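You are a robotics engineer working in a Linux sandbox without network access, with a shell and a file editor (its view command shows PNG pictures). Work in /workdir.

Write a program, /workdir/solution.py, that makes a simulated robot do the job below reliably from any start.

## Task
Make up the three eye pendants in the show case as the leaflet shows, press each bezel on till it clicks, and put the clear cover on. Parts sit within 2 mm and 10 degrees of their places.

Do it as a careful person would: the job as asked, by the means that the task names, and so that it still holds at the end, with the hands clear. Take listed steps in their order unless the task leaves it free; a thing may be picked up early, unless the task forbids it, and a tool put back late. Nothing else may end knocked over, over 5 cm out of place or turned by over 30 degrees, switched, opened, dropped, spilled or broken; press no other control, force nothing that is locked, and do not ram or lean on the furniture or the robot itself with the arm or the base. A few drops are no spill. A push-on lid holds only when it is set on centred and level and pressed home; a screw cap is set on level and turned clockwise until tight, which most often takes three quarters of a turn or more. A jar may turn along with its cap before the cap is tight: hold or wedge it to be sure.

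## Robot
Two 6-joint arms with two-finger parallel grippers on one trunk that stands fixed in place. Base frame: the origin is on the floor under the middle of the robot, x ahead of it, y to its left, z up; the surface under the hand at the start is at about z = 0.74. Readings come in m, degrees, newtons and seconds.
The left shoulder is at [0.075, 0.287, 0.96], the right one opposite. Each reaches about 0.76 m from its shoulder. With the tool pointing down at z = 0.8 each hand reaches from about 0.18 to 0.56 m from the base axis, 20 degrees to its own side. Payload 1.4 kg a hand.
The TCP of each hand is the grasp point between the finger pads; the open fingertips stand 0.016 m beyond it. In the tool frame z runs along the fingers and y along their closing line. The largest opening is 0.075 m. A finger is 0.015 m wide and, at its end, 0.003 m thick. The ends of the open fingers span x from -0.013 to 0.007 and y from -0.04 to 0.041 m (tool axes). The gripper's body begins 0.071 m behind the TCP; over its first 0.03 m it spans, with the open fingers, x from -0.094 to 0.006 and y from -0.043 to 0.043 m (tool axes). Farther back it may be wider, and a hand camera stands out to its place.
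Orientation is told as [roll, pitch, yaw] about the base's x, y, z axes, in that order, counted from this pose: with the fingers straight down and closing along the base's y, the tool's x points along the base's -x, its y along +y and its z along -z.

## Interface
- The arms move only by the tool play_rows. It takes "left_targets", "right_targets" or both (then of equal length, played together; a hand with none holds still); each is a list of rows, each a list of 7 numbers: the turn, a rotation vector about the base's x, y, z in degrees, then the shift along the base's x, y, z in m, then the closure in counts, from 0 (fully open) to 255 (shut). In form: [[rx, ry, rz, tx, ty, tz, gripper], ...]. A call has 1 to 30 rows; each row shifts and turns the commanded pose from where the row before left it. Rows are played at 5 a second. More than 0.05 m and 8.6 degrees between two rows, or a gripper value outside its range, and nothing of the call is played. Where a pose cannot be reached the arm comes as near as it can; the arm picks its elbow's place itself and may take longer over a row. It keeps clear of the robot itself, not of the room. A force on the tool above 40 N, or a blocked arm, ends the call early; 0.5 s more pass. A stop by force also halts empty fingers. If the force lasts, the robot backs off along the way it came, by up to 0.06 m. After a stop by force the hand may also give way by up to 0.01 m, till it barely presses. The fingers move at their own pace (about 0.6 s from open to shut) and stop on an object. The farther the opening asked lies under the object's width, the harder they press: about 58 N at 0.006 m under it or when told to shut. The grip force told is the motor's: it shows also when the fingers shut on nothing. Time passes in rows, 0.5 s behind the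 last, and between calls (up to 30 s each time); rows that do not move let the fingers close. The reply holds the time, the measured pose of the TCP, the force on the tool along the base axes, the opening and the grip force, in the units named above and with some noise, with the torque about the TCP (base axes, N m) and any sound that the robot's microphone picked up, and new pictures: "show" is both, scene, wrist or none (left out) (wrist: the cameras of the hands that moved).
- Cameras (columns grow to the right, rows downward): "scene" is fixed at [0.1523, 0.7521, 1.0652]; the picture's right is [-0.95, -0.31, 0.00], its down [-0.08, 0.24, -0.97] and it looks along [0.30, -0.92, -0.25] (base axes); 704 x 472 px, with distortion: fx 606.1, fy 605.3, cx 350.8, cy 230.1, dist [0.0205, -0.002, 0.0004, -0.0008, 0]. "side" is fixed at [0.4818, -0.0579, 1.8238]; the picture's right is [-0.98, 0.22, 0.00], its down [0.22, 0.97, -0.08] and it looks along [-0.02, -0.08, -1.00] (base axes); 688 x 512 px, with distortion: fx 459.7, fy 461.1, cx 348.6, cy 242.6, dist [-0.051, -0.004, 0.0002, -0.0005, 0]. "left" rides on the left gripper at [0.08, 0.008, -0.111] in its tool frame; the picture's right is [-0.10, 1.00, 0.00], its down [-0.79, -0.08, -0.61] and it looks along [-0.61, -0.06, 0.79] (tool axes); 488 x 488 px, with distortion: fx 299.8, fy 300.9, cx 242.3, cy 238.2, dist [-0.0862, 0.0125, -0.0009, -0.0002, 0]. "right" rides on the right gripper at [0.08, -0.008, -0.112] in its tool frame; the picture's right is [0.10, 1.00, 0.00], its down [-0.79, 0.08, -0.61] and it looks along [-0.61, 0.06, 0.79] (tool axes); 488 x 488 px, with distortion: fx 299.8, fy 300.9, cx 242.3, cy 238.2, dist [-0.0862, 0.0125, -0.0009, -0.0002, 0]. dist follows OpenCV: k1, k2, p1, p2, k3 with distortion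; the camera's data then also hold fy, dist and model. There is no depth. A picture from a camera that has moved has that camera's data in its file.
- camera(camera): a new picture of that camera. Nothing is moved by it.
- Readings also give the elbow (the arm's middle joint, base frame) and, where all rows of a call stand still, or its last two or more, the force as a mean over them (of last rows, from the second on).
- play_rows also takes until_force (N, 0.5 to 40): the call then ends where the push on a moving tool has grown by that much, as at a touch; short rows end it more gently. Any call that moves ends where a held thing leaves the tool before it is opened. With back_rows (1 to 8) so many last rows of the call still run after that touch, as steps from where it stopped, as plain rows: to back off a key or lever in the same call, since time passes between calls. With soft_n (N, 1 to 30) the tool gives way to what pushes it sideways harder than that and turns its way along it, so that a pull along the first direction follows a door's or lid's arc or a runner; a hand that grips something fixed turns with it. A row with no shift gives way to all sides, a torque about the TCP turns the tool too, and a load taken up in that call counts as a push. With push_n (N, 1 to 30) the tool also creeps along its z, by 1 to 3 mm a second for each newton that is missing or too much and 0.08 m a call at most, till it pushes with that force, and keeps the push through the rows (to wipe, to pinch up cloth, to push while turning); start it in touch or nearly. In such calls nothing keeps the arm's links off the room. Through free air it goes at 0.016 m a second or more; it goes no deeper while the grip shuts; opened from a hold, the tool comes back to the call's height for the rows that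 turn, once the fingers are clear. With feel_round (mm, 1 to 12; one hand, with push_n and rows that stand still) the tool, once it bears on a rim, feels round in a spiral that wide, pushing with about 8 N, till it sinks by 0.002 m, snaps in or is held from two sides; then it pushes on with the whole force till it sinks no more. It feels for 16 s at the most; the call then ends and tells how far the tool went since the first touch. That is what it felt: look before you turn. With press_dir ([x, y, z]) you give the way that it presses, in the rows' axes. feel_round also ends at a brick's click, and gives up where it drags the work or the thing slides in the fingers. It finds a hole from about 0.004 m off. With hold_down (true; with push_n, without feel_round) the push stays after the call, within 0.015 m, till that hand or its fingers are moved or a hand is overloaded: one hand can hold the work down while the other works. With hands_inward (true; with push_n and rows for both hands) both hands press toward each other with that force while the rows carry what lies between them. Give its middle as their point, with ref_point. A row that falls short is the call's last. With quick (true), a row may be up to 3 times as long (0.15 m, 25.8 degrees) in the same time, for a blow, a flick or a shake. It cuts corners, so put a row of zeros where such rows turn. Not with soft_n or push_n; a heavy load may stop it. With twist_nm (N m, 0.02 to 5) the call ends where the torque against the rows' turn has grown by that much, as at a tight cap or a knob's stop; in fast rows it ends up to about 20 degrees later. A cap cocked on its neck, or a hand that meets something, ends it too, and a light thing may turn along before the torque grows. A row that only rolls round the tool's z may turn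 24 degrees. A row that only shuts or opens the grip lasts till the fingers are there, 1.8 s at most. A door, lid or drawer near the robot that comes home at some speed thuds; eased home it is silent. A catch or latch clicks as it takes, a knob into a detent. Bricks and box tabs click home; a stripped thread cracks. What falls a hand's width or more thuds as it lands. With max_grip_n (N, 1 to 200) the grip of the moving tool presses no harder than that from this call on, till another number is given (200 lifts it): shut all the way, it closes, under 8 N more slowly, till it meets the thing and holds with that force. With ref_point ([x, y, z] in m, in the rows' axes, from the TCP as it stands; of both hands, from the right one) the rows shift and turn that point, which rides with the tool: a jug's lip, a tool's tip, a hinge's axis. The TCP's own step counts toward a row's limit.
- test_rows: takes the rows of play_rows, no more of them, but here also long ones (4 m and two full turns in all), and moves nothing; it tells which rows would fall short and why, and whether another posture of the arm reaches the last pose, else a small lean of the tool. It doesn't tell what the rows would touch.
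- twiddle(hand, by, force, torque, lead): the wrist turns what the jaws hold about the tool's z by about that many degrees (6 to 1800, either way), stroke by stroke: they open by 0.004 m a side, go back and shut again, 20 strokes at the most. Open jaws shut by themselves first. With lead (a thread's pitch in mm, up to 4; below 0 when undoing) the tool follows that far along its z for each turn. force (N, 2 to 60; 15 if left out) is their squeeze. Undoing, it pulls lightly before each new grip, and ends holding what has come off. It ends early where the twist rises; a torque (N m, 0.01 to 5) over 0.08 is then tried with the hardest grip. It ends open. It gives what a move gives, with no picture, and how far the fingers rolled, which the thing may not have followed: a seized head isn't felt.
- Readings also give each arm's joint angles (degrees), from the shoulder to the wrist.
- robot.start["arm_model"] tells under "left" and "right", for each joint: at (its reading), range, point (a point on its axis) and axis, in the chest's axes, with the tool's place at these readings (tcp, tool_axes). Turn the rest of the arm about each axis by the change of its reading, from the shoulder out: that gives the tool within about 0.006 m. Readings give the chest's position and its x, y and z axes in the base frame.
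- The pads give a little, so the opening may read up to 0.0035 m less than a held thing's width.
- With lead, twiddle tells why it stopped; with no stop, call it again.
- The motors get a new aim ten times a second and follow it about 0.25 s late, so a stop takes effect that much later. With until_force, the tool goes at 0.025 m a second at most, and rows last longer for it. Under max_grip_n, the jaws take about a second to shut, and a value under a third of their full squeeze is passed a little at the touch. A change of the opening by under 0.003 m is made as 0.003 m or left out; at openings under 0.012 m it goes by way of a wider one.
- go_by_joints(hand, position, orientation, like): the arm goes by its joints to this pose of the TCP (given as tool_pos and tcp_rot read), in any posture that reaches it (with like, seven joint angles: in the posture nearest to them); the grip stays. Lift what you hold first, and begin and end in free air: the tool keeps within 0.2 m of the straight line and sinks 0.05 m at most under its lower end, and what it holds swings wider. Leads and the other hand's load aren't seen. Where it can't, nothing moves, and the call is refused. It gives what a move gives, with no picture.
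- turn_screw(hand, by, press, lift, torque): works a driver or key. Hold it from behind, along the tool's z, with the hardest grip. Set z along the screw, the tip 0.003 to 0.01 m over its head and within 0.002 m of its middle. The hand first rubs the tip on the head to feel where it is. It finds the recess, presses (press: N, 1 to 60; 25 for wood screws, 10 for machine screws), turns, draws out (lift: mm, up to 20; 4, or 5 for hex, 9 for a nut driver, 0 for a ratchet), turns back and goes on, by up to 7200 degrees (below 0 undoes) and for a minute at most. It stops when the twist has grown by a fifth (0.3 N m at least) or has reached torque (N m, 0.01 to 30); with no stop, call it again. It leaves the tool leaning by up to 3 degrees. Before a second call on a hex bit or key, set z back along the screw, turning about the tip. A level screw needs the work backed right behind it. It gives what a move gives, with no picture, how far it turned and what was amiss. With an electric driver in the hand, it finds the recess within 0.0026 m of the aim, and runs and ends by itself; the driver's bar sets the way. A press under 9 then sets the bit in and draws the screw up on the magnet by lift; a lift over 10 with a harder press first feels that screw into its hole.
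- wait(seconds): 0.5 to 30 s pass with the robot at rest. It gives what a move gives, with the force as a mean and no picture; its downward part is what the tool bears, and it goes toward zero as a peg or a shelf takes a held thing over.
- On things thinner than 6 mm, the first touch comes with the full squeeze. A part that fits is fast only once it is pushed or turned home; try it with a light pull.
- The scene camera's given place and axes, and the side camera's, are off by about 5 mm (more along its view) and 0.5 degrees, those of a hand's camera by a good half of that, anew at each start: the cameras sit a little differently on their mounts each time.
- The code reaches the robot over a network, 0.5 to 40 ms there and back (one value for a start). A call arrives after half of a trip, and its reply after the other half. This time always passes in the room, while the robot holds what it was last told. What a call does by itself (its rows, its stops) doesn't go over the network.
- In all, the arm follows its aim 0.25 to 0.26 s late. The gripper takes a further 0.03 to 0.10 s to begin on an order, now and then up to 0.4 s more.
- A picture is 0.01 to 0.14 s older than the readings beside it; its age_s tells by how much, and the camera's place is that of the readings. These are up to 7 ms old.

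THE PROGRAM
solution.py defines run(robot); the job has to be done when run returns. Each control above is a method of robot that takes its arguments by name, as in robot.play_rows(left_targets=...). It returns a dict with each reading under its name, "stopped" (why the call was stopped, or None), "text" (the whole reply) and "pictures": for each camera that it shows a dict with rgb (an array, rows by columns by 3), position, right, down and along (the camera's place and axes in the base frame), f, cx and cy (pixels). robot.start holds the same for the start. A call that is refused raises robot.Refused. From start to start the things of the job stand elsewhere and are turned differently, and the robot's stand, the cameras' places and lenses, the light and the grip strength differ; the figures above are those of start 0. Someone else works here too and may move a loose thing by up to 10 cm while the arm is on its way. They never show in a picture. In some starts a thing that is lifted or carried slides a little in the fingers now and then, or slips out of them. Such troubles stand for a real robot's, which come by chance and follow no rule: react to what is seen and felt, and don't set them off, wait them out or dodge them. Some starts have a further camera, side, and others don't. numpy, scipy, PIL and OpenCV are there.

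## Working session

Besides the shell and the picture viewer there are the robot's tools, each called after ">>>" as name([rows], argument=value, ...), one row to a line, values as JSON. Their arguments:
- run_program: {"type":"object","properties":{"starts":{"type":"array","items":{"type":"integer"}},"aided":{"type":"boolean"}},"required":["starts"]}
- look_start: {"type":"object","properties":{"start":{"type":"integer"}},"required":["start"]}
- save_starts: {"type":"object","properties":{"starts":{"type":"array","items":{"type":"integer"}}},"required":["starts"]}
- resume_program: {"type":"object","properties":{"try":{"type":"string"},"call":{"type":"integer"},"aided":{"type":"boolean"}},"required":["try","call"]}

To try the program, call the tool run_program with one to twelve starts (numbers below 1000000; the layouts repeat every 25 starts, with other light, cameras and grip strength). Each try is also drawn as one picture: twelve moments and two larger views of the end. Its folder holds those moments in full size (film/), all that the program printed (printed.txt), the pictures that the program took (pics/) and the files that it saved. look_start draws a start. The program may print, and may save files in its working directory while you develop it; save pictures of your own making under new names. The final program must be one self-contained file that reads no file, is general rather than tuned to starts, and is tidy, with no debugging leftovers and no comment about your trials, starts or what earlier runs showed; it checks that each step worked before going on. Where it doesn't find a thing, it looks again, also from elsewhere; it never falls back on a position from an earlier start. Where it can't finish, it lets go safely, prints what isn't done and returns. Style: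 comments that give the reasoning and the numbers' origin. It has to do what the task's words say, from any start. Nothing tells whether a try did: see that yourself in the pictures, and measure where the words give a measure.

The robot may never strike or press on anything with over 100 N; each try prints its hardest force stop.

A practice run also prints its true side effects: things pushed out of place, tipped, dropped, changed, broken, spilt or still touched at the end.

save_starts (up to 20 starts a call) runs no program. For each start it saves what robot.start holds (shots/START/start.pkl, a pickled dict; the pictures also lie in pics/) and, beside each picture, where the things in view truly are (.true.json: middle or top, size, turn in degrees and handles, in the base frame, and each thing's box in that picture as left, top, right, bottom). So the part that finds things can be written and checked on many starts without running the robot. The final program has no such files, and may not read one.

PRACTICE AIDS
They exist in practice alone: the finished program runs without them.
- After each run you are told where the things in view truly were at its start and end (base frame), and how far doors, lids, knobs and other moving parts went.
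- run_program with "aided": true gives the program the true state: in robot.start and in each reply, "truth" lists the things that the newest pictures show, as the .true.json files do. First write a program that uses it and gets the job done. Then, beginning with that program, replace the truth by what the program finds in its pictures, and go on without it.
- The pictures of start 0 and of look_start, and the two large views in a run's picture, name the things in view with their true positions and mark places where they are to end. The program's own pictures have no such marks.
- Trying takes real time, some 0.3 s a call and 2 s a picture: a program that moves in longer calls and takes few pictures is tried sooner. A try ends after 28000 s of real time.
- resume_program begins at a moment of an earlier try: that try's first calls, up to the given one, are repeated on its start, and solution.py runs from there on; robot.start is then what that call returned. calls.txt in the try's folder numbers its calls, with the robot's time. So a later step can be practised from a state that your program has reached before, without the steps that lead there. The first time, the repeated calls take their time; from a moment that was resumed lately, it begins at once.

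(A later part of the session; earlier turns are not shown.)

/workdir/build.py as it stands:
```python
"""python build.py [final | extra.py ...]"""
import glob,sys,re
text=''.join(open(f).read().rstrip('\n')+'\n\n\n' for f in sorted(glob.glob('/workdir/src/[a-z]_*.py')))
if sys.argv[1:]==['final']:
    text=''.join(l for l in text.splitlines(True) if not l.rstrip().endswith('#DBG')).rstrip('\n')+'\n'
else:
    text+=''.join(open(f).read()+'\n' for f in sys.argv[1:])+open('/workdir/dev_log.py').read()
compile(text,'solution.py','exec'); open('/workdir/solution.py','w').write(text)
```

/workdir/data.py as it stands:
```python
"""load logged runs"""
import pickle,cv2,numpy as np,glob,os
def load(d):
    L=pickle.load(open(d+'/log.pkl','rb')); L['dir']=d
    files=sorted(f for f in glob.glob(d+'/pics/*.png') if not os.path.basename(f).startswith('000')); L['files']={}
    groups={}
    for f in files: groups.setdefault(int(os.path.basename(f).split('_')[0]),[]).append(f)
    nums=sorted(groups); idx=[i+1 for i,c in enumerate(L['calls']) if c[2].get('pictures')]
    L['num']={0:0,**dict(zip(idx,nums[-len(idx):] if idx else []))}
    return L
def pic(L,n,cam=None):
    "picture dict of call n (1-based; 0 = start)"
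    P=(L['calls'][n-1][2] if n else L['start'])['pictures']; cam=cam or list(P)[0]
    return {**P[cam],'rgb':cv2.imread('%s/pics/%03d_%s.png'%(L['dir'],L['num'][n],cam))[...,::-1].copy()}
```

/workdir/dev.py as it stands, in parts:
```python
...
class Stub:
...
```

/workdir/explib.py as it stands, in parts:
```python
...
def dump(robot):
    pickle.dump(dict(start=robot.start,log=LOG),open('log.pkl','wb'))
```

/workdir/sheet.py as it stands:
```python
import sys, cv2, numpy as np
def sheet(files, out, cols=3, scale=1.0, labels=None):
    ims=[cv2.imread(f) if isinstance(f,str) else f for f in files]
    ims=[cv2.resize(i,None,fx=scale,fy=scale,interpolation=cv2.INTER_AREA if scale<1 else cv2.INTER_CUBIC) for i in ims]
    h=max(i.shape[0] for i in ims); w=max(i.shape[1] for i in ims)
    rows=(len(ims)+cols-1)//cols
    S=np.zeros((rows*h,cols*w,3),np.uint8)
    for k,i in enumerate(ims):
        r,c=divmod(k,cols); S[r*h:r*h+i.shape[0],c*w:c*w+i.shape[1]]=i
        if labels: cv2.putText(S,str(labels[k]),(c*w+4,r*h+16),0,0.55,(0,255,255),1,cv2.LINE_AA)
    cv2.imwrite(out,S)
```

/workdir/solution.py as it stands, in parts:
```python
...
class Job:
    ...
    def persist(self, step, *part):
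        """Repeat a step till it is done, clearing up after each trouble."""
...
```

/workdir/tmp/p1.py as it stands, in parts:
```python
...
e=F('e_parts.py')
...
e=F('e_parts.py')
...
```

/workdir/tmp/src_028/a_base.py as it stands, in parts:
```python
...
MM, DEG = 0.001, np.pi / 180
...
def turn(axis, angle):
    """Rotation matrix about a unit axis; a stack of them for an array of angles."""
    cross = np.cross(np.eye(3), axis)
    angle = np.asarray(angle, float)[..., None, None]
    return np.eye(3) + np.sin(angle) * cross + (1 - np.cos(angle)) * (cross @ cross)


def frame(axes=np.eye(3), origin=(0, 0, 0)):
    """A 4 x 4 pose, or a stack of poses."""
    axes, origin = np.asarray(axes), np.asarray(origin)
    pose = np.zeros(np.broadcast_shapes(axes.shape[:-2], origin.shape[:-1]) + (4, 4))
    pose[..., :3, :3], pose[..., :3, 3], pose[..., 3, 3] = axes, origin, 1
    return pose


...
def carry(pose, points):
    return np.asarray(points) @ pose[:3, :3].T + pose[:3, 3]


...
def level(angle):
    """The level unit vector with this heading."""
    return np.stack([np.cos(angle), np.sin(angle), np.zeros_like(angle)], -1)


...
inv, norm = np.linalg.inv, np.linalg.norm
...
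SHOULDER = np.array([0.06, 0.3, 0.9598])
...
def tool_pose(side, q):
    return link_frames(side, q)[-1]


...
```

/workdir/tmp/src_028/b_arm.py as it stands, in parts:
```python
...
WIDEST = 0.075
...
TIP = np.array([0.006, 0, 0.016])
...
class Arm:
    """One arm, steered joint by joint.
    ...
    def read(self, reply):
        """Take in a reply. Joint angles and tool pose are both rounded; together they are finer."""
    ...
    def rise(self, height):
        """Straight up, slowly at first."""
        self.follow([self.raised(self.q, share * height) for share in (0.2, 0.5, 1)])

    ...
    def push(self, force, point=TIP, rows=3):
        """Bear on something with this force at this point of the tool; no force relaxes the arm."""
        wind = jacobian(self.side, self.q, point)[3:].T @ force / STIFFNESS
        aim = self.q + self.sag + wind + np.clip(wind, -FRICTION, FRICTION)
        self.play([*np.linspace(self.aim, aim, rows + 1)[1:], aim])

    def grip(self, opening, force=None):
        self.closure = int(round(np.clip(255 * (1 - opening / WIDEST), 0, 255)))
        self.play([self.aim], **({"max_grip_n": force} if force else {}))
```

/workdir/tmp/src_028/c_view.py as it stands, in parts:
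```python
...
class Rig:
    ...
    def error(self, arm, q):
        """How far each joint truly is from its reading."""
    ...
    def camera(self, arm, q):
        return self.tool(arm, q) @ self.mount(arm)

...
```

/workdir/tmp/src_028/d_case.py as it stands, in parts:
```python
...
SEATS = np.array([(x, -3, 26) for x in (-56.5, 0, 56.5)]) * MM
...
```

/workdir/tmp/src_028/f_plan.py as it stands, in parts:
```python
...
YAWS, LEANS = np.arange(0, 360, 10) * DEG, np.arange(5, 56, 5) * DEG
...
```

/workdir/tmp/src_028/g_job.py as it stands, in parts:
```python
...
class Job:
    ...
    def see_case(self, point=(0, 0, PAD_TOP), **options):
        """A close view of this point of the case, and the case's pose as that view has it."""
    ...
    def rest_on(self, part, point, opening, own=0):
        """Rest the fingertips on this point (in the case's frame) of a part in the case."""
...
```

```bash
cd /workdir && cat t66.py; python t66.py 029_start139 572 577; python t66.py 029_start139 772 779; python t66.py 029_start139 518 524; python - <<'E'
from data import *
L=load('runs/029_start139')
print(L['calls'][575][2]['text'][:900])
E
```

```text
"t66.py run_start a b: calls with joints"
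import sys,pickle,glob,numpy as np
L=pickle.load(open(glob.glob('runs/*'+sys.argv[1])[-1]+'/log.pkl','rb'))
np.set_printoptions(precision=3,suppress=True,linewidth=200)
for n in range(int(sys.argv[2]),int(sys.argv[3])+1):
    nm,k,r=L['calls'][n-1]
    if nm!='play_rows': print(n,nm); continue
    a='left' if 'left_targets' in k else 'right'; rows=np.array(k[a+'_targets'])
    print(n,a[0],len(rows),'sum',(rows[:,3:6].sum(0)*1e3).round(),'pos',r[a+'_tool_pos'],'q',np.delete(r[a+'_joint angles'],2).round(),'F',np.round(r[a+'_wrist_force']),'w',round(r[a+'_gripper_width']*1e3,1),r['stopped'] or '',r.get('heard') or '')
    if sys.argv[4:] and (r['stopped'] or 'reach' in r['text']): print('    ',[l for l in r['text'].split('\n') if ':' not in l[:22] or 'reach' in l][:3])
572 r 6 sum [  1.   1. -24.] pos [0.6242, -0.0177, 0.8066] q [26. 62. 59. 14. 89. -1.] F [ 3.  2. -1.] w 30.9  
573 r 4 sum [ -6.  -3. -26.] pos [0.62, -0.0201, 0.7918] q [26. 63. 60. 14. 89. -1.] F [-0. -0.  1.] w 30.9  
574 r 3 sum [-15.  -8. -25.] pos [0.6208, -0.02, 0.7896] q [26. 63. 60. 13. 89. -1.] F [-2. -0.  5.] w 30.9  
575 r 3 sum [ -9.  -5. -20.] pos [0.6243, -0.0191, 0.7888] q [26. 64. 60. 12. 89. -1.] F [-2.  0.  6.] w 30.9  
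576 r 3 sum [ -7.  -5. -19.] pos [0.6342, -0.0149, 0.7905] q [26. 64. 61.  7. 90. -1.] F [1. 0. 0.] w 30.9 stopped in row 3 (right hand): the arm was blocked (hand on something outside); the commanded pose is now the measured one 
577 r 4 sum [-3. -0.  1.] pos [0.6328, -0.0163, 0.7883] q [26. 64. 62.  7. 90. -1.] F [ 3.  2. -1.] w 30.9  
772 l 4 sum [ -4.   3. -23.] pos [0.6156, -0.0285, 0.8132] q [ 35.  66.  52.  17. 113.  25.] F [-1. -0.  1.] w 30.6  
773 l 3 sum [-15.   5. -28.] pos [0.6145, -0.0309, 0.8103] q [ 35.  66.  52.  17. 113.  26.] F [-6.  2.  7.] w 30.6  
774 l 3 sum [-11.   2. -23.] pos [0.6144, -0.0317, 0.8091] q [ 35.  66.  52.  17. 112.  26.] F [-2.  2.  9.] w 30.6  
775 l 3 sum [-11.   4. -20.] pos [0.6138, -0.0324, 0.8075] q [ 35.  66.  52.  17. 112.  26.] F [-4.  3. 12.] w 30.6  
776 l 3 sum [-12.   4. -20.] pos [0.6154, -0.036, 0.8038] q [ 35.  67.  52.  15. 113.  25.] F [-2.  0. 13.] w 30.6  
777 l 3 sum [-11.   3. -23.] pos [0.6156, -0.0365, 0.8015] q [ 36.  68.  52.  14. 114.  25.] F [-6.  3. 17.] w 30.9  
778 l 3 sum [-12.   5. -20.] pos [0.6193, -0.0347, 0.8098] q [ 36.  67.  53.  12. 118.  25.] F [-2.  1.  2.] w 30.6 stopped in row 3 (left hand): the arm was blocked (hand on something outside); the commanded pose is now the measured one 
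779 l 4 sum [ 1.  1. -0.] pos [0.6197, -0.0351, 0.8106] q [ 36.  67.  52.  13. 117.  25.] F [-4.  2.  1.] w 30.6  
518 r 4 sum [ -7.  -4. -27.] pos [0.569, -0.0247, 0.7929] q [29. 58. 64. 24. 91.  1.] F [-2. -2.  2.] w 30.9  
519 r 3 sum [ -9.  -4. -16.] pos [0.5688, -0.0247, 0.792] q [29. 58. 64. 24. 91.  1.] F [-1. -0.  6.] w 30.9  
520 r 3 sum [ -8.  -4. -15.] pos [0.5689, -0.0253, 0.7913] q [28. 58. 64. 24. 91.  1.] F [-3. -1.  9.] w 30.9  
521 r 3 sum [ -7.  -4. -14.] pos [0.5689, -0.0257, 0.7904] q [28. 58. 64. 24. 91.  1.] F [-4. -2. 14.] w 30.9  
522 r 3 sum [ -8.  -4. -14.] pos [0.5685, -0.0251, 0.7892] q [29. 58. 65. 23. 91.  1.] F [-5. -4. 16.] w 30.9  
523 r 3 sum [ -9.  -4. -14.] pos [0.5684, -0.0265, 0.7882] q [28. 58. 65. 23. 91.  1.] F [-6. -4. 21.] w 30.9  snap
524 r 4 sum [46. 22. 83.] pos [0.5707, -0.0258, 0.7918] q [28. 58. 66. 22. 91.  1.] F [2. 1. 3.] w 30.9  
time: 890.0
left_tool_pos: [0.3164, 0.3444, 1.0043]
left_tcp_rot: [0.1, -0.2, 9.8]
left_wrist_force: [-0.3, -0.1, 0.0]
left_moment: [0.02, -0.02, 0.03]
left_gripper_width: 0.0748
left_grasp_force: 0.1
left_joint angles: [-9.7, 7.0, 0.0, 91.6, 81.2, 90.1, 0.1]
left_elbow: [0.1112, 0.309, 1.222]
right_tool_pos: [0.6342, -0.0149, 0.7905]
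right_tcp_rot: [-0.3, -47.9, 27.3]
right_wrist_force: [0.8, 0.4, 0.1]
right_moment: [0.03, -0.04, 0.02]
right_gripper_width: 0.0309
right_grasp_force: 0.1
right_joint angles: [26.3, 64.0, 0.0, 61.0, 7.1, 89.6, -0.7]
right_elbow: [0.291, -0.1861, 1.076]
right joints allow a turn about the tool's z of: [120.0, -120.0]
chest position: [0.0, 0.0001, 0.9601]
chest axes: [[1.0, 0.0, 0.0], [0.0, 1.0, 0.0], [0.0, 0.0, 1.0]]
stops so far: 1
stopped in row 3 (right hand): the arm was blocked (hand on something outside); the commanded pose is now the measured one
```

```bash
cd /workdir && cat t68.py | head -30; cat dev.py | head -40
```

```text
"presses: true offset of the bezel from its back before, tilt during"
from dev import *
for d in sorted(glob.glob('runs/'+sys.argv[1]+'*')):
    L=pickle.load(open(d+'/log.pkl','rb')); N=L['notes']
    for i,(n,a,k) in enumerate(N):
        if a[:1]!=('   rests',): continue
        nxt=[(m,b) for m,b,_ in N[i+1:] if b][:1]
        if not nxt or nxt[0][1][0] not in('   press','TROUBLE'): continue
        m,b=nxt[0]; arm=a[3]; yaw=a[4]*DEG; tip=np.array(L['calls'][n-1][2][arm+'_tool_pos'])
        def near(c,name,p):
            for j in range(c,0,-1):
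                ts=[t for t in L['calls'][j-1][2].get('truth',[]) if t['name']==name and norm((np.array(t['centre'])-p)[:2])<.03]
                if ts: return min(ts,key=lambda t:norm((np.array(t['centre'])-p)[:2]))
        hov=max(j for j in range(1,n) if L['calls'][j-1][0]=='camera')
        bz=near(hov,'snap bezel',tip)
        if not bz: print(d[5:8],d[14:],n,'no bezel'); continue
        p=np.array(bz['centre']); bk=near(hov,'locket back',p); ey=near(hov,'locket eye',p); c=np.array(bk['centre'])-4.5*MM*level(bk['yaw']*DEG+np.pi/2)
        R=turn(Z,-yaw); tilts=[(near(j,'snap bezel',p) or {'tilt':-1})['tilt'] for j in range(n,m+1)]
        ok=any('snap' in str(L['calls'][j-1][2].get('heard')) or 'click' in str(L['calls'][j-1][2].get('heard')) for j in range(n,m+1))
        chk=[x for _,x,_ in N[:i] if x[:1]==('  check',)][-1]
        if sys.argv[2:] and ok and max(tilts)<4 and bz['tilt']<4: continue
        print(d[5:8],d[14:],n,chk[1][:3],'%s%d/%d'%(arm[0],a[4],a[5]),'off',(R@(p-c)*1e3)[:2].round(),'z',p[2],'tilt',bz['tilt'],'eye',(R@(ey['centre']-c)*1e3)[:2].round(),ey['tilt'],'chk',round(chk[2]*6,1),'miss',(R@a[1]).round(1),''.join('%d '%t for t in tilts),'OK' if ok else 'no')
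"""offline helpers: program namespace + rebuilding rig/views from logs"""
import glob,sys,os,pickle,cv2,numpy as np
from data import *
from sheet import sheet
np.set_printoptions(precision=2,suppress=True,linewidth=190)
def dbg(*a,**k): pass
for f in sorted(glob.glob('/workdir/src/[a-z]_*.py')): exec(compile(open(f).read(),f,'exec'))
class Stub:
    def __init__(s,L): s.start=L['start']
def rebuild(L):
    robot=Stub(L); arms={n:Arm(robot,n) for n in('left','right')}; rig=Rig(robot,arms.values()); views=[]
    for n,(name,kw,r) in enumerate(L['calls'],1):
        if 'time' in r:
            for a in arms.values(): a.read(r)
        for c in r.get('pictures',{}):
            if c in arms: v=View(rig,arms[c],pic(L,n,c)); v.n=n; v.truth=r.get('truth',[]); views.append(v)
    return rig,arms,views
def show(v,fits=(),sc=2,mask=None,crop=None,gain=150):
    im=np.clip(255*np.clip(v.image[...,::-1]*gain/255,0,1)**.8,0,255).astype(np.uint8); im=cv2.resize(im,None,fx=sc,fy=sc,interpolation=cv2.INTER_CUBIC)
    if mask is not None: cv2.drawContours(im,cv2.findContours(cv2.resize(mask.astype(np.uint8),None,fx=sc,fy=sc,interpolation=0),1,1)[0],-1,(255,255,0))
    for f in fits:
        for p,u,m,s in zip(*f.trace):
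            if s: cv2.circle(im,tuple(np.round(((p+.5)*sc-.5)*8).astype(int)),8,(0,255,0) if u and abs(m)<.8 else (255,0,255),-1,cv2.LINE_AA,3)
    if crop is not None: im=cv2.getRectSubPix(im,(int(crop[2]*sc),int(crop[3]*sc)),(float(crop[0]*sc),float(crop[1]*sc)))
    return im
def truths(L):
    "all truth entries seen, by name"
    out={}
    for r in [L['start']]+[c[2] for c in L['calls']]:
        for t in r.get('truth',[]): out.setdefault((t['name'],tuple(np.round(t['centre'],2))),t)
    return list(out.values())
def calibrated(d):
    L=load(d); rig,arms,views=rebuild(L); rig.state,rig.doubt=[x.copy() for x in pickle.load(open('/workdir/tmp/rigs.pkl','rb'))[d]]
    for v in views: v.hand=v.hand_mask()
    return L,rig,arms,views
KEYS=['back gold','eye green','back silver','eye blue','back black','eye orange','cover','bezel gold','bezel silver','bezel black']
def true_parts(L):
    "key -> truth; order of the truth lists gives the colour (needs all in view somewhere)"
    lists=[r['truth'] for r in [L['start']]+[c[2] for c in L['calls']] if r.get('truth')]
    key=lambda t:(t['name'],tuple(np.round(t['centre'],2)))
```

```bash
cd /workdir && cat > t76.py <<'E'
"presses: per step slip, force ratio; t76.py runs [minlean]"
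from dev import *
rowsout=[]
for d in sorted(sum([glob.glob('runs/'+r+'*') for r in sys.argv[1].split(',')],[])):
    L=pickle.load(open(d+'/log.pkl','rb')); N=L['notes']; robot=Stub(L)
    for i,(n,a,k) in enumerate(N):
        if a[:1]!=('   rests',): continue
        nxt=[(m,b) for m,b,_ in N[i+1:] if b][:1]
        if not nxt or nxt[0][1][0] not in('   press','TROUBLE'): continue
        m,b=nxt[0]; name=a[3]; arm=Arm(robot,name); arm.read(L['calls'][n-1][2])
        if abs(arm.opening-.031)>.002: continue
        tip0=carry(tool_pose(arm.side,arm.q),TIP); out=level(arm.q[0]); q0=arm.q.copy(); s=''; dist=np.zeros(3); rot=np.zeros(3)
        for j in range(n+1,m+1):
            nm,kw,r=L['calls'][j-1]; arm.read(r); rows=np.array(kw[name+'_targets']); dist+=rows[:,3:6].sum(0); rot+=rows[:,:3].sum(0)
            t=carry(tool_pose(arm.side,arm.q),TIP)-tip0; F=arm.force
            s+=' %.0f/%.0f:%.0f,%.0f'%(F[2],-F@out,t@out*1e3,t@np.cross(Z,out)*1e3)
        end='snap' if 'snap' in str(r.get('heard')) else 'BLK' if r['stopped'] else 'no'
        rowsout.append((a[5],q0[2]/DEG,end,d[5:8]+d[14:],n,name[0],q0[4]/DEG,norm(dist),norm(rot),s))
rowsout.sort()
for x in rowsout:
    if x[0]>=float(sys.argv[2])-.1 or x[2]!='snap': print('%.0f e%.0f %s %s %d %s t%.0f d%.3f r%.0f |%s'%x)
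from collections import Counter
print(sorted(Counter((round(x[0]),x[2]) for x in rowsout).items()))
E
python t76.py 024,025,028,029 40
```

```text
5 e92 no 025110 478 l t3 d0.059 r6 | 6/1:1,0 8/4:1,1 10/4:1,1 14/3:2,1 16/4:2,2 17/6:2,2 20/6:2,2 24/7:3,2 25/8:3,2
5 e95 no 025110 494 l t7 d0.057 r6 | 5/-0:0,-0 8/2:-0,-1 13/-1:-0,-2 15/-1:0,-2 17/1:-0,-1 21/0:-0,-2 25/1:-0,-1 27/2:-0,-2 30/2:-1,-2
5 e118 no 025118 380 r t1 d0.033 r4 | 4/-0:1,-0 8/1:1,0 10/1:1,1 13/2:1,1 15/2:1,1 17/3:1,1 20/4:1,1 22/4:2,1 24/5:2,1
10 e62 no 025110 461 r t3 d0.082 r4 | 6/-1:-0,0 9/-0:-0,1 13/-0:-0,1 16/1:-0,2 18/2:-1,2 20/3:-1,3 23/5:-1,3 26/5:-1,4 29/6:-1,4
20 e54 no 025120 430 r t0 d0.111 r9 | 6/1:-0,-0 9/-0:0,-0 12/4:0,-0 14/3:1,-1 18/5:1,-1 20/5:1,-1 24/5:1,-1 29/5:1,-2 29/8:-1,-2
25 e53 no 025120 497 r t20 d0.100 r4 | 6/1:0,1 10/3:0,1 11/4:0,2 13/5:1,3 17/5:1,3 19/6:1,3 22/8:2,3 26/8:2,3 28/8:2,3
25 e56 no 025120 481 r t-20 d0.120 r9 | 4/0:2,-3 8/1:2,-4 11/2:2,-4 16/4:2,-4 18/4:2,-5 22/5:2,-4 25/4:2,-4 28/7:2,-4 29/5:-1,-3
25 e56 no 025120 448 l t2 d0.118 r7 | 3/0:2,0 9/3:4,1 13/3:4,0 15/5:4,0 18/6:4,0 19/7:10,1 23/9:10,1 28/13:10,0 30/13:9,1
30 e55 BLK 025120 542 l t20 d0.148 r12 | 6/-0:-1,-1 13/0:-0,-1 14/7:-1,-1 18/4:-1,-1 20/6:-1,-1 24/8:-1,-2 27/8:-1,-2 30/9:-4,-2 5/-1:0,-2
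30 e64 BLK 025122 402 l t2 d0.148 r16 | 7/4:0,-1 8/1:0,-1 10/2:1,-2 14/3:3,-2 19/6:3,-2 24/6:3,-3 25/8:3,-3 28/8:2,-4 3/-0:8,-2
40 e54 snap 028116 414 r t-2 d0.091 r10 | 5/2:1,-0 9/4:1,-1 13/5:1,-2 17/5:1,-2
40 e57 snap 025117 595 r t-2 d0.082 r9 | 6/1:-1,0 10/4:-1,-0 13/8:-1,1 18/5:-2,-0
40 e58 snap 029129 394 r t1 d0.119 r14 | 6/3:1,0 8/2:1,1 14/4:1,2 16/4:0,2 20/6:-0,3
40 e58 snap 024104 514 r t2 d0.139 r17 | 4/1:0,0 9/2:-0,1 13/7:-0,1 15/7:-0,2 19/6:-1,2 22/9:-1,2
40 e59 snap 028117 434 r t-1 d0.063 r7 | 6/1:-0,0 11/4:-0,-0 14/3:-1,-1
40 e59 BLK 025122 425 r t-4 d0.150 r13 | 5/2:0,-0 9/2:1,-1 10/3:2,-0 9/-1:13,1 16/6:17,2 1/2:31,4
40 e59 snap 029127 396 r t-0 d0.097 r11 | 5/2:-0,1 8/2:0,1 11/3:1,1 16/3:0,2
45 e52 BLK 029139 772 l t-23 d0.154 r17 | 7/6:1,-3 9/3:1,-3 12/5:1,-4 13/2:4,-6 17/7:5,-6 2/3:7,-2
45 e52 BLK 029139 792 l t-22 d0.167 r20 | 4/0:1,-2 8/5:1,-3 12/4:1,-4 14/2:8,-4 18/6:10,-6 3/4:11,-3
45 e58 BLK 029139 588 r t-0 d0.078 r8 | 4/1:1,0 8/2:6,-0 0/-0:19,-0
45 e59 BLK 029139 573 r t-1 d0.073 r8 | 5/2:1,-0 6/1:5,-1 0/-1:16,-2
45 e61 BLK 029139 699 l t2 d0.117 r12 | 5/1:-0,-0 8/4:-0,-1 7/2:9,-1 1/1:24,-2
45 e62 BLK 029139 683 l t1 d0.115 r9 | 5/1:2,-0 6/-1:6,-1 6/-0:12,-2 1/0:25,-2
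50 e54 BLK 029139 945 r t-27 d0.141 r13 | 4/2:2,-1 6/1:7,-2 11/4:9,-3 15/7:10,-2 19/9:11,-0 3/-0:14,1
50 e90 no 025120 717 r t35 d0.161 r14 | 4/1:3,1 7/2:4,3 12/3:5,3 15/3:5,2 18/6:5,2 20/6:5,2 24/7:6,-0 26/7:7,-0 28/6:5,0
50 e93 BLK 025120 684 r t-35 d0.161 r15 | 6/-0:4,0 7/2:8,-1 11/4:9,-3 16/6:11,-2 19/7:11,-1 22/6:11,-0 25/8:11,0 30/9:10,-2 5/2:13,0
50 e105 BLK 025120 520 r t1 d0.188 r19 | 4/3:-1,-0 10/4:-1,0 6/1:8,-1 13/5:13,1 20/12:15,0 24/13:16,0 27/14:16,-1 29/16:15,-2 2/3:23,-6
55 e104 BLK 025120 572 l t-7 d0.209 r20 | 2/-0:-1,-2 4/-1:2,-3 8/1:5,-3 17/9:7,-4 21/11:7,-3 24/15:7,-4 27/18:7,-5 36/11:4,-5 7/2:12,-2
[((5, 'no'), 3), ((5, 'snap'), 24), ((10, 'no'), 1), ((10, 'snap'), 10), ((15, 'snap'), 18), ((20, 'no'), 1), ((20, 'snap'), 22), ((25, 'no'), 3), ((25, 'snap'), 12), ((30, 'BLK'), 2), ((30, 'snap'), 14), ((35, 'snap'), 12), ((40, 'BLK'), 1), ((40, 'snap'), 6), ((45, 'BLK'), 6), ((50, 'BLK'), 3), ((50, 'no'), 1), ((55, 'BLK'), 1)]
```

```bash
cd /workdir && cat data.py; cat e13.py | head -30; ls runs/029_start139 | head; sed -n 566,570p runs/029_start139/calls.txt | cut -c1-150
```

```text
"""load logged runs"""
import pickle,cv2,numpy as np,glob,os
def load(d):
    L=pickle.load(open(d+'/log.pkl','rb')); L['dir']=d
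    files=sorted(f for f in glob.glob(d+'/pics/*.png') if not os.path.basename(f).startswith('000')); L['files']={}
    groups={}
    for f in files: groups.setdefault(int(os.path.basename(f).split('_')[0]),[]).append(f)
    nums=sorted(groups); idx=[i+1 for i,c in enumerate(L['calls']) if c[2].get('pictures')]
    L['num']={0:0,**dict(zip(idx,nums[-len(idx):] if idx else []))}
    return L
def pic(L,n,cam=None):
    "picture dict of call n (1-based; 0 = start)"
    P=(L['calls'][n-1][2] if n else L['start'])['pictures']; cam=cam or list(P)[0]
    return {**P[cam],'rgb':cv2.imread('%s/pics/%03d_%s.png'%(L['dir'],L['num'][n],cam))[...,::-1].copy()}

def run(robot):
    f=open('out.txt','w'); a=Arm(robot,'left'); np.set_printoptions(precision=1,suppress=True)
    def go(q):
        try: a.play([np.array(q)*DEG]*1); a.play([a.aim]*3); t=''
        except Trouble as e: t='STOP'; a.aim=a.q.copy()
        print(np.array(q),'dq',a.q/DEG-q,a.force,t,file=f,flush=True)
    for j1,j2,j4,j5 in ((-30.4,66,62,-9),(-30.4,55,62,-9),(-10,66,62,-9),(-30.4,66,40,-9),(-30.4,66,62,15)):
        for j3 in (38,33,30,27):
            go([j1,j2,j3,j4,j5,0])
            if (j1,j2,j3,j4,j5)==(-30.4,66,30,62,-9): robot.camera(camera='scene'); robot.camera(camera='side')
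calls.txt
film
film.png
log.pkl
out.txt
pics
printed.txt
solution.py
566 874.8 s camera
567 878.5 s play_rows
568 878.5 s camera
569 880.8 s play_rows
570 882.9 s play_rows
```

```bash
cd /workdir && cat > snap.py <<'E'
"snap.py run_start n: replay the logged program till the step that begins at call n; save its state to tmp/state.pkl (use: build.py resume.py)"
import sys,glob,pickle,os,numpy as np
from data import *
d=glob.glob('/workdir/runs/*'+sys.argv[1])[-1]; n=int(sys.argv[2]); L=load(d)
src=open(d+'/solution.py').read().split('# ---- development only')[0]
class Done(BaseException): pass
class R:
    class Refused(Exception): pass
    start={**L['start'],'pictures':{c:pic(L,0,c) for c in('left','right')}}; k=0
    def __getattr__(s,name):
        def call(**kw):
            nm,_,r=L['calls'][R.k]; R.k+=1; assert nm==name,(R.k,nm,name)
            return {**r,'pictures':{c:pic(L,R.k,c) for c in r.get('pictures',{})}}
        return call
G={}
def dbg(*a,**k):
    if R.k>=n and a and a[0] in('fit_in','lay_flat'): raise Done(a)
G['dbg']=dbg; exec(compile(src,'old','exec'),G); jobs=[]
init=G['Job'].__init__
def keep(s,r): jobs.append(s); init(s,r)
G['Job'].__init__=keep
try: G['run'](R())
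except Done as e: step=e.args[0]
j=jobs[0]; plain=lambda o:{k:v for k,v in vars(o).items() if isinstance(v,(np.ndarray,np.generic,int,float,bool,list,str,type(None))) and k not in('arms','parts','failures')}
S=dict(job=plain(j),arm=j.arm.name,arms=[plain(a) for a in j.arms],rig=plain(j.rig),mounts=[j.rig.mounts[a] for a in j.arms],parts=[plain(p) for p in j.parts],planner=plain(j.planner),step=step)
pickle.dump(S,open('/workdir/tmp/state_%s_%d.pkl'%(sys.argv[1],R.k),'wb')); print('resume at call',R.k,step)
E
cat > resume.py <<'E'
def restored(robot, name):
    import pickle
    S = pickle.load(open('/workdir/tmp/state_%s.pkl' % name, 'rb'))
    robot.start.setdefault('pictures', {})
    for c in ('left', 'right'):
        robot.start['pictures'].setdefault(c, dict(right=X, down=Y, along=Z, position=X))
    job = Job(robot)
    vars(job).update(S['job']); vars(job.rig).update(S['rig']); vars(job.planner).update(S['planner'])
    for a, s, m in zip(job.arms, S['arms'], S['mounts']):
        vars(a).update(s); job.rig.mounts[a] = m
    for p, s in zip(job.parts, S['parts']): vars(p).update(s)
    job.arm = job.arms[S['arm'] == 'right']
    return job, [p.name for p in job.parts].index(S['step'][1])
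def carry_on(job, k, last=10):
    try:
        for part in job.parts[k:last]: job.persist(job.fit_in, part)
        print('done')
    except Trouble as t: print('stopped', t)
E
grep -n "fit_in black bezel" runs/029_start139/out.txt | head -4; time python snap.py 029_start139 578
```

```text
354:525 fit_in black bezel
366:543 fit_in black bezel
391:578 fit_in black bezel
402:593 fit_in black bezel
resume at call 578 ('fit_in', 'black bezel')
real	0m33.409s
user	0m33.572s
sys	0m0.638s
```

```bash
cd /workdir && cat > e14.py <<'E'
def run(robot):
    job, k = restored(robot, '029_start139_578'); part = job.parts[k]
    job.arm.grip(WIDEST); job.see_case()
    for lean, share, free in ((45, .45, 10), (40, .45, 10), (45, 0, 0), (45, .3, 10), (40, .3, 0), (50, .45, 10), (45, -.2, 0)):
        own = np.where(np.abs(LEANS / DEG - lean) < 1, 0, 1e3)[None]
        job.rest_on(part, carry(part.home, part.height * Z), 31 * MM, own); arm = job.arm
        tip0 = carry(tool_pose(arm.side, arm.q), TIP); out = level(arm.q[0]); s = ''
        dbg('VAR', lean, share, free, arm.name, arm.q / DEG)
        try:
            for force in range(4, 32, 3):
                wind = None
                try: arm.push(share * max(force - free, 0) * out - force * Z, rows=2)
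                finally:
                    t = carry(tool_pose(arm.side, arm.q), TIP) - tip0
                    s += ' %.0f/%.0f:%.0f,%.0f%s' % (arm.force[2], -arm.force @ out, t @ out * 1e3, t[2] * 1e3, '*' * arm.snaps)
                err = (arm.aim - arm.q) / DEG
        except Trouble as t: s += ' BLK'
        dbg('RES', s, err)
        arm.push(0 * Z)
        try: arm.rise(.03)
        except Trouble: arm.rise(.03)
E
python build.py resume.py e14.py
```

```text
(no output)
```

>>> resume_program(try="029_start139", call=578, aided=true)

```text
start 139: the program ran to its end; ended at 1013 s after 93 calls; force stops 0; side effects: none; picture: runs/030_start139/film.png
truly, at the start (base frame, m): show case middle [0.568, -0.021, 0.755], turned 7.0 degrees; locket back middle [0.405, -0.026, 0.744], turned -128.0 degrees; locket eye middle [0.521, 0.23, 0.746], turned 18.0 degrees; locket back middle [0.72, -0.17, 0.744], turned 174.0 degrees; locket eye middle [0.638, 0.219, 0.746], turned -153.0 degrees; locket back middle [0.544, -0.218, 0.744], turned -159.0 degrees; locket eye middle [0.362, 0.126, 0.746], turned -96.0 degrees; case cover middle [0.529, 0.119, 0.766], turned 13.0 degrees; snap bezel middle [0.319, -0.185, 0.745], turned 32.0 degrees; snap bezel middle [0.523, -0.325, 0.745], turned -108.0 degrees; snap bezel middle [0.349, -0.297, 0.745], turned 112.0 degrees; clay horn middle [0.45, 0.53, 0.76], turned -90.0 degrees; clay horn middle [0.508, 0.53, 0.76], turned -90.0 degrees; drying board middle [0.46, 0.285, 0.747], turned -90.0 degrees; dragon eye middle [0.45, 0.655, 0.75], turned -65.0 degrees; clay horn middle [0.566, 0.53, 0.76], turned -90.0 degrees
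truly, at the end (base frame, m): show case middle [0.567, -0.02, 0.755], turned 7.0 degrees; locket back middle [0.511, -0.025, 0.77], turned 8.0 degrees; locket eye middle [0.512, -0.03, 0.778], turned -10.0 degrees; locket back middle [0.567, -0.018, 0.77], turned 9.0 degrees; locket eye middle [0.568, -0.022, 0.778], turned 168.0 degrees; locket back middle [0.622, -0.012, 0.77], turned 12.0 degrees; locket eye middle [0.623, -0.017, 0.778], turned -88.0 degrees; case cover middle [0.529, 0.119, 0.766], turned 13.0 degrees; snap bezel middle [0.512, -0.03, 0.776], turned 36.0 degrees; snap bezel middle [0.568, -0.023, 0.776], turned -77.0 degrees; snap bezel middle [0.622, -0.016, 0.776], turned -178.0 degrees; leaflet middle [0.803, 0.102, 0.873], turned -92.0 degrees; drying board middle [0.46, 0.285, 0.747], turned -90.0 degrees; clay horn middle [0.45, 0.53, 0.76], turned -90.0 degrees; clay horn middle [0.508, 0.53, 0.76], turned -90.0 degrees; clay horn middle [0.566, 0.53, 0.76], turned -90.0 degrees
```

```bash
cd /workdir && grep -E "VAR|RES|CRASH|Error" runs/030_start139/out.txt | sed -E 's/ +/ /g' | cut -c1-220
```

```text
8 VAR 45 0.45 10 right [26.38 64.05 57.79 15.3 -0.81 -0.81]
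11 RES 5/2:-1,-1** 7/1:0,-3** -0/-2:6,1** BLK [-0.1 3.72 2.29 2.88 0.16 0.17]
19 VAR 40 0.45 10 right [26.38 69.99 43.49 28.09 -0.39 -0.99]
26 RES 5/1:-1,-1** 10/5:-1,-3** 12/4:-2,-3** 16/8:-2,-5** 21/9:-3,-6*** 24/10:-3,-7*** 6/0:-0,-2*** BLK [-0.04 8.93 4.46 2.82 0.1 0.07]
34 VAR 45 0 0 right [26.29 64.51 57.23 15.52 -0.69 -1.08]
39 RES 6/3:-1,-1*** 10/6:-1,-2*** 13/2:-1,-3*** 17/8:0,-4*** 1/-1:21,-11*** BLK [-0.03 6.6 2.86 6.51 0.14 0.15]
51 VAR 45 0.3 10 right [26.31 63.8 58.61 14.71 -0.61 -0.89]
55 RES 6/3:-1,-2*** 9/2:-1,-2*** 12/3:1,-4*** 0/-1:19,-4*** BLK [-0.08 5.04 3.26 2.91 0.07 0.22]
63 VAR 40 0.3 0 right [26.33 69.42 44.71 28. -0.72 -1.09]
70 RES 6/5:0,-1*** 10/6:0,-2*** 13/7:-0,-2*** 16/7:-1,-3*** 21/9:-1,-4*** 24/14:-2,-5*** 4/0:3,0*** BLK [-0.02 8.85 4.16 1. 0.08 0.07]
77 VAR 50 0.45 10 right [26.21 60.82 68.09 2.99 -1. -1. ]
80 RES 5/2:2,-1*** 7/2:8,-3*** -0/-1:21,-4*** BLK [-0.09 3.23 2.24 4.69 0.02 0.02]
87 VAR 45 -0.2 0 right [26.3 64.23 57.74 15.23 -0.81 -0.8 ]
91 RES 4/-0:-1,-1*** 10/3:-1,-3*** 14/6:-0,-4*** 0/-3:17,-6*** BLK [-0.02 5.52 3.38 4.88 0.13 0.31]
```

```bash
cd /workdir && cat > e14.py <<'E'
def run(robot):
    job, k = restored(robot, '029_start139_578'); part = job.parts[k]
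    job.arm.grip(WIDEST); job.see_case()
    for lean, share, free in ((45, 0, 0), (40, 0.3, 0)):
        own = np.where(np.abs(LEANS / DEG - lean) < 1, 0, 1e3)[None]
        job.rest_on(part, carry(part.home, part.height * Z), 31 * MM, own); arm = job.arm
        tip0 = carry(tool_pose(arm.side, arm.q), TIP); out = level(arm.q[0]); s = ''
        dbg('VAR', lean, share, free, arm.name, arm.q / DEG, job.rig.error(arm, arm.q) / DEG)
        robot.camera(camera='scene'); robot.camera(camera=arm.name)
        try:
            for force in range(4, 32, 3):
                try: arm.push(share * max(force - free, 0) * out - force * Z, rows=2)
                finally:
                    t = carry(tool_pose(arm.side, arm.q), TIP) - tip0
                    dbg('RES', force, arm.force, t * 1e3, arm.q / DEG)
                    robot.camera(camera='scene'); robot.camera(camera=arm.name)
        except Trouble as t: dbg('BLK')
        arm.push(0 * Z)
        try: arm.rise(.03)
        except Trouble: arm.rise(.03)
E
python build.py resume.py e14.py
```

```text
(no output)
```

>>> resume_program(try="029_start139", call=578)

```text
start 139: the program ran to its end; ended at 931 s after 52 calls; force stops 0; side effects: none; picture: runs/031_start139/film.png
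truly, at the start (base frame, m): show case middle [0.568, -0.021, 0.755], turned 7.0 degrees; locket back middle [0.405, -0.026, 0.744], turned -128.0 degrees; locket eye middle [0.521, 0.23, 0.746], turned 18.0 degrees; locket back middle [0.72, -0.17, 0.744], turned 174.0 degrees; locket eye middle [0.638, 0.219, 0.746], turned -153.0 degrees; locket back middle [0.544, -0.218, 0.744], turned -159.0 degrees; locket eye middle [0.362, 0.126, 0.746], turned -96.0 degrees; case cover middle [0.529, 0.119, 0.766], turned 13.0 degrees; snap bezel middle [0.319, -0.185, 0.745], turned 32.0 degrees; snap bezel middle [0.523, -0.325, 0.745], turned -108.0 degrees; snap bezel middle [0.349, -0.297, 0.745], turned 112.0 degrees; clay horn middle [0.45, 0.53, 0.76], turned -90.0 degrees; clay horn middle [0.508, 0.53, 0.76], turned -90.0 degrees; drying board middle [0.46, 0.285, 0.747], turned -90.0 degrees; dragon eye middle [0.45, 0.655, 0.75], turned -65.0 degrees; clay horn middle [0.566, 0.53, 0.76], turned -90.0 degrees
truly, at the end (base frame, m): show case middle [0.567, -0.02, 0.755], turned 7.0 degrees; locket back middle [0.511, -0.025, 0.77], turned 8.0 degrees; locket eye middle [0.512, -0.03, 0.778], turned -10.0 degrees; locket back middle [0.567, -0.018, 0.77], turned 9.0 degrees; locket eye middle [0.567, -0.022, 0.778], turned 168.0 degrees; locket back middle [0.622, -0.011, 0.77], turned 7.0 degrees; locket eye middle [0.623, -0.016, 0.778], turned -95.0 degrees; case cover middle [0.529, 0.119, 0.766], turned 13.0 degrees; snap bezel middle [0.512, -0.03, 0.776], turned 36.0 degrees; snap bezel middle [0.567, -0.023, 0.776], turned -77.0 degrees; snap bezel middle [0.623, -0.016, 0.776], turned 174.0 degrees; leaflet middle [0.803, 0.102, 0.873], turned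 -92.0 degrees; drying board middle [0.46, 0.285, 0.747], turned -90.0 degrees; clay horn middle [0.45, 0.53, 0.76], turned -90.0 degrees; clay horn middle [0.508, 0.53, 0.76], turned -90.0 degrees; clay horn middle [0.566, 0.53, 0.76], turned -90.0 degrees
```

```bash
cd /workdir && grep -E "VAR|RES|CRASH|Error|BLK" runs/031_start139/out.txt | sed -E 's/ +/ /g' | cut -c1-150; ls runs/031_start139/pics | tr '\n' ' ' | cut -c1-600; python - <<'E'
import cv2,glob,numpy as np
sc=sorted(glob.glob('/workdir/runs/031_start139/pics/*_scene.png'))[-14:]; rt=sorted(glob.glob('/workdir/runs/031_start139/pics/*_right.png'))[-14:]
print(len(sc),sc[0])
idx=[0,3,4,5]
a=[cv2.resize(cv2.imread(sc[i])[130:400,60:420],None,fx=1.2,fy=1.2) for i in idx]
b=[cv2.resize(cv2.imread(rt[i])[150:330,120:360],(432,324)) for i in idx]
cv2.imwrite('/workdir/tmp/s.png',np.clip(np.vstack([np.hstack(a),np.hstack(b)])*1.4,0,255).astype(np.uint8))
E
```

```text
9 VAR 45 0 0 right [26.43 63.71 58.61 14.6 -0.6 -0.7 ] [ 1.46 -0.1 0.02 -1.93 -0.73 -0.62]
12 RES 4 [-1.1 -0.6 4.4] [ 0.02 0.27 -1.36] [26.46 63.73 59.01 14. -0.57 -0.72]
15 RES 7 [-0.6 0. 7.1] [ 2.35 1.4 -2.51] [26.47 63.65 60.09 11.9 -0.5 -0.71]
18 RES 10 [ 1.4 1.4 -0.2] [11.76 5.27 1.39] [26.43 63.9 60.42 8.51 -0.41 -0.69]
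20 BLK
27 VAR 40 0.3 0 right [26.31 69.12 44.91 28.2 -0.51 -0.98] [ 1.45 -0.14 0.16 -2.02 -0.73 -0.63]
30 RES 4 [-1.2 -0.9 5.8] [-0.64 -0.27 -1.31] [26.31 69.32 44.69 28.47 -0.51 -0.98]
33 RES 7 [-7. -2.6 10.4] [-0.84 -0.12 -2.28] [26.33 69.46 44.59 28.5 -0.52 -1. ]
36 RES 10 [-4.8 -2.1 14.6] [-1.34 -0.41 -2.87] [26.33 69.4 44.82 28.42 -0.52 -1. ]
39 RES 13 [-6.8 -2.2 16.7] [-1.66 -0.25 -3.94] [26.37 69.39 45.08 28.17 -0.48 -1. ]
42 RES 16 [-7.4 -3.9 19.6] [-2.57 -0.26 -5.58] [26.4 69.6 44.91 28.4 -0.49 -1.01]
45 RES 19 [-8.4 -3.1 25.3] [-2.96 -0.36 -6.39] [26.41 69.5 45.31 28.11 -0.5 -1.01]
48 RES 22 [-0.3 0.8 2.8] [ 0.69 2.01 -1.96] [26.41 69.33 45.12 27.4 -0.61 -0.91]
50 BLK
635_right.json 635_right.png 638_right.json 638_right.png 642_scene.json 642_scene.png 643_right.json 643_right.png 645_scene.json 645_scene.png 646_right.json 646_right.png 648_scene.json 648_scene.png 649_right.json 649_right.png 651_scene.json 651_scene.png 652_right.json 652_right.png 657_right.json 657_right.png 660_scene.json 660_scene.png 661_right.json 661_right.png 663_scene.json 663_scene.png 664_right.json 664_right.png 666_scene.json 666_scene.png 667_right.json 667_right.png 669_scene.json 669_scene.png 670_right.json 670_right.png 672_scene.json 672_scene.png 673_right.json 673_r
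12 /workdir/runs/031_start139/pics/642_scene.png
```

```bash
cd /workdir && python - <<'E'
import cv2,glob,numpy as np
P='/workdir/runs/031_start139/pics/%d_%s.png'
idx=[642,648,651,675]
a=[cv2.resize(cv2.imread(P%(i,'scene'))[150:340,100:340],(432,342),interpolation=cv2.INTER_CUBIC) for i in idx]
b=[cv2.resize(cv2.imread(P%(i+1,'right'))[170:320,140:340],(432,324),interpolation=cv2.INTER_CUBIC) for i in idx]
cv2.imwrite('/workdir/tmp/s.png',np.clip(np.vstack([np.hstack(a),np.hstack(b)])*1.5,0,255).astype(np.uint8))
E
```

```text
(no output)
```

View /workdir/tmp/s.png

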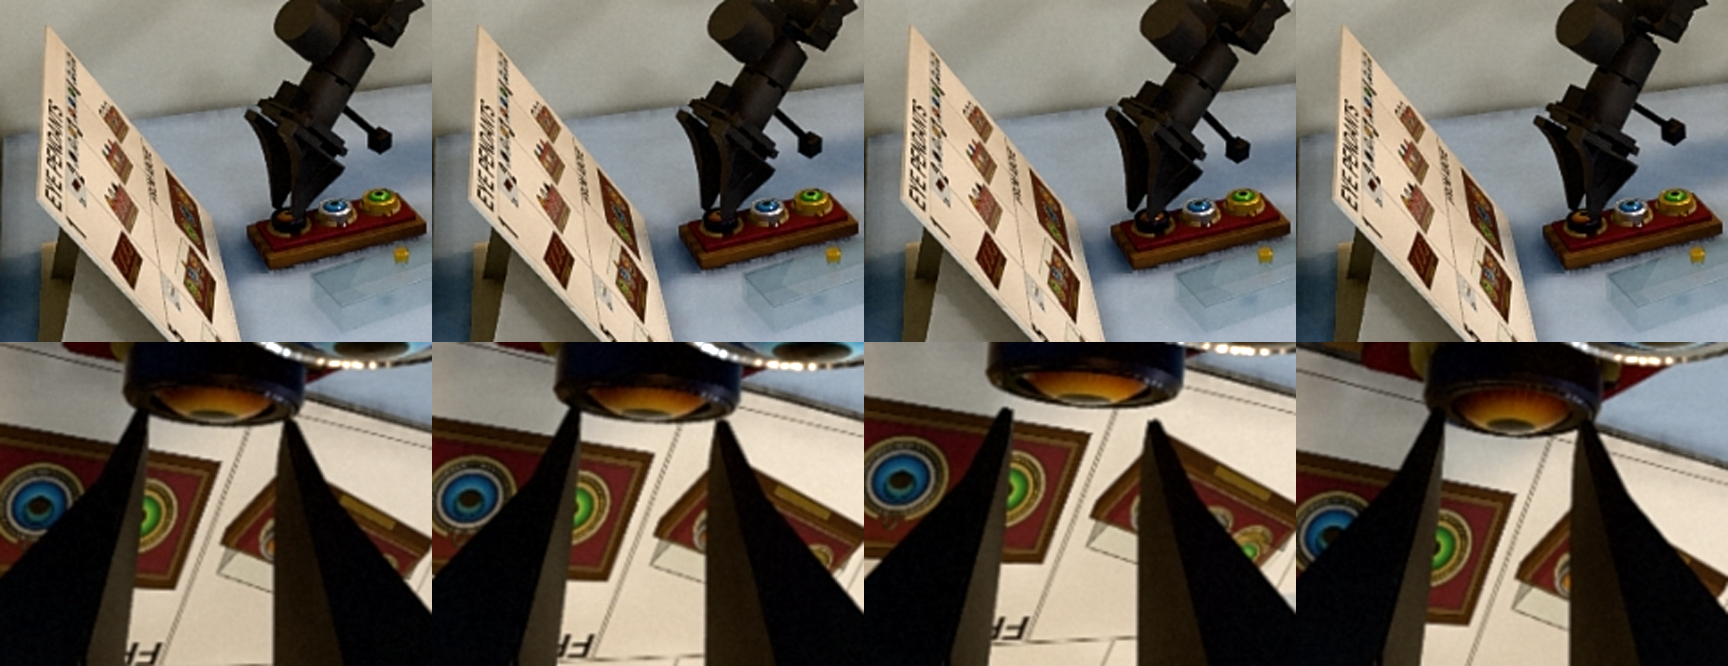

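```bash
cd /workdir; cat > t77.py <<'E'
from dev import *
seen={}
for d in sorted(glob.glob('runs/02[4589]*')):
    s=int(d.split('start')[1]); L=pickle.load(open(d+'/log.pkl','rb'))
    cs=[t for r in [L['start']]+[c[2] for c in L['calls']] for t in r.get('truth',[]) if t['name']=='show case']
    if not cs: continue
    o=[]
    for t in (cs[0],cs[-1]):
        P=carry(frame(turn(Z,t['yaw']*DEG),t['centre']),SEATS)
        o.append(max(min(norm((p-SHOULDER*[1,k,1])[:2]) for k in(1,-1)) for p in P))
    mv=np.array(cs[-1]['centre'])-cs[0]['centre']
    seen.setdefault(s%25,(round(o[0],3),cs[0]['centre'][:2],cs[0]['yaw']))
    if norm(mv)>.01: print(s,'moved',mv[:2],cs[-1]['yaw']-cs[0]['yaw'],round(o[1],3))
print(sorted((v[0],k) for k,v in seen.items()))
print([(*v[1],int(v[2])) for v in seen.values()])
E
python t77.py
```

```text
137 moved [-0.07  0.02] 1.0 0.504
[(np.float64(0.355), 18), (np.float64(0.372), 19), (np.float64(0.384), 11), (np.float64(0.39), 15), (np.float64(0.445), 9), (np.float64(0.471), 10), (np.float64(0.499), 21), (np.float64(0.503), 5), (np.float64(0.513), 8), (np.float64(0.524), 23), (np.float64(0.535), 13), (np.float64(0.536), 20), (np.float64(0.552), 24), (np.float64(0.558), 7), (np.float64(0.561), 3), (np.float64(0.566), 0), (np.float64(0.568), 17), (np.float64(0.573), 6), (np.float64(0.577), 12), (np.float64(0.582), 1), (np.float64(0.593), 22), (np.float64(0.597), 4), (np.float64(0.622), 2), (np.float64(0.629), 16), (np.float64(0.631), 14)]
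[(0.56, -0.04, -82), (0.563, -0.002, -88), (0.627, 0.059, -107), (0.549, 0.036, -90), (0.597, 0.033, -112), (0.439, 0.064, -21), (0.546, -0.124, 34), (0.553, -0.105, -98), (0.484, -0.046, 93), (0.315, 0.063, -94), (0.471, -0.042, 178), (0.568, -0.021, 7), (0.377, 0.059, 103), (0.417, 0.065, -174), (0.506, 0.008, 11), (0.323, -0.07, -3), (0.626, -0.072, -48), (0.507, 0.032, -178), (0.347, -0.203, -3), (0.361, -0.162, 74), (0.525, -0.07, -81), (0.431, -0.052, -172), (0.572, -0.007, 94), (0.556, -0.166, -85), (0.541, -0.059, -78)]
```

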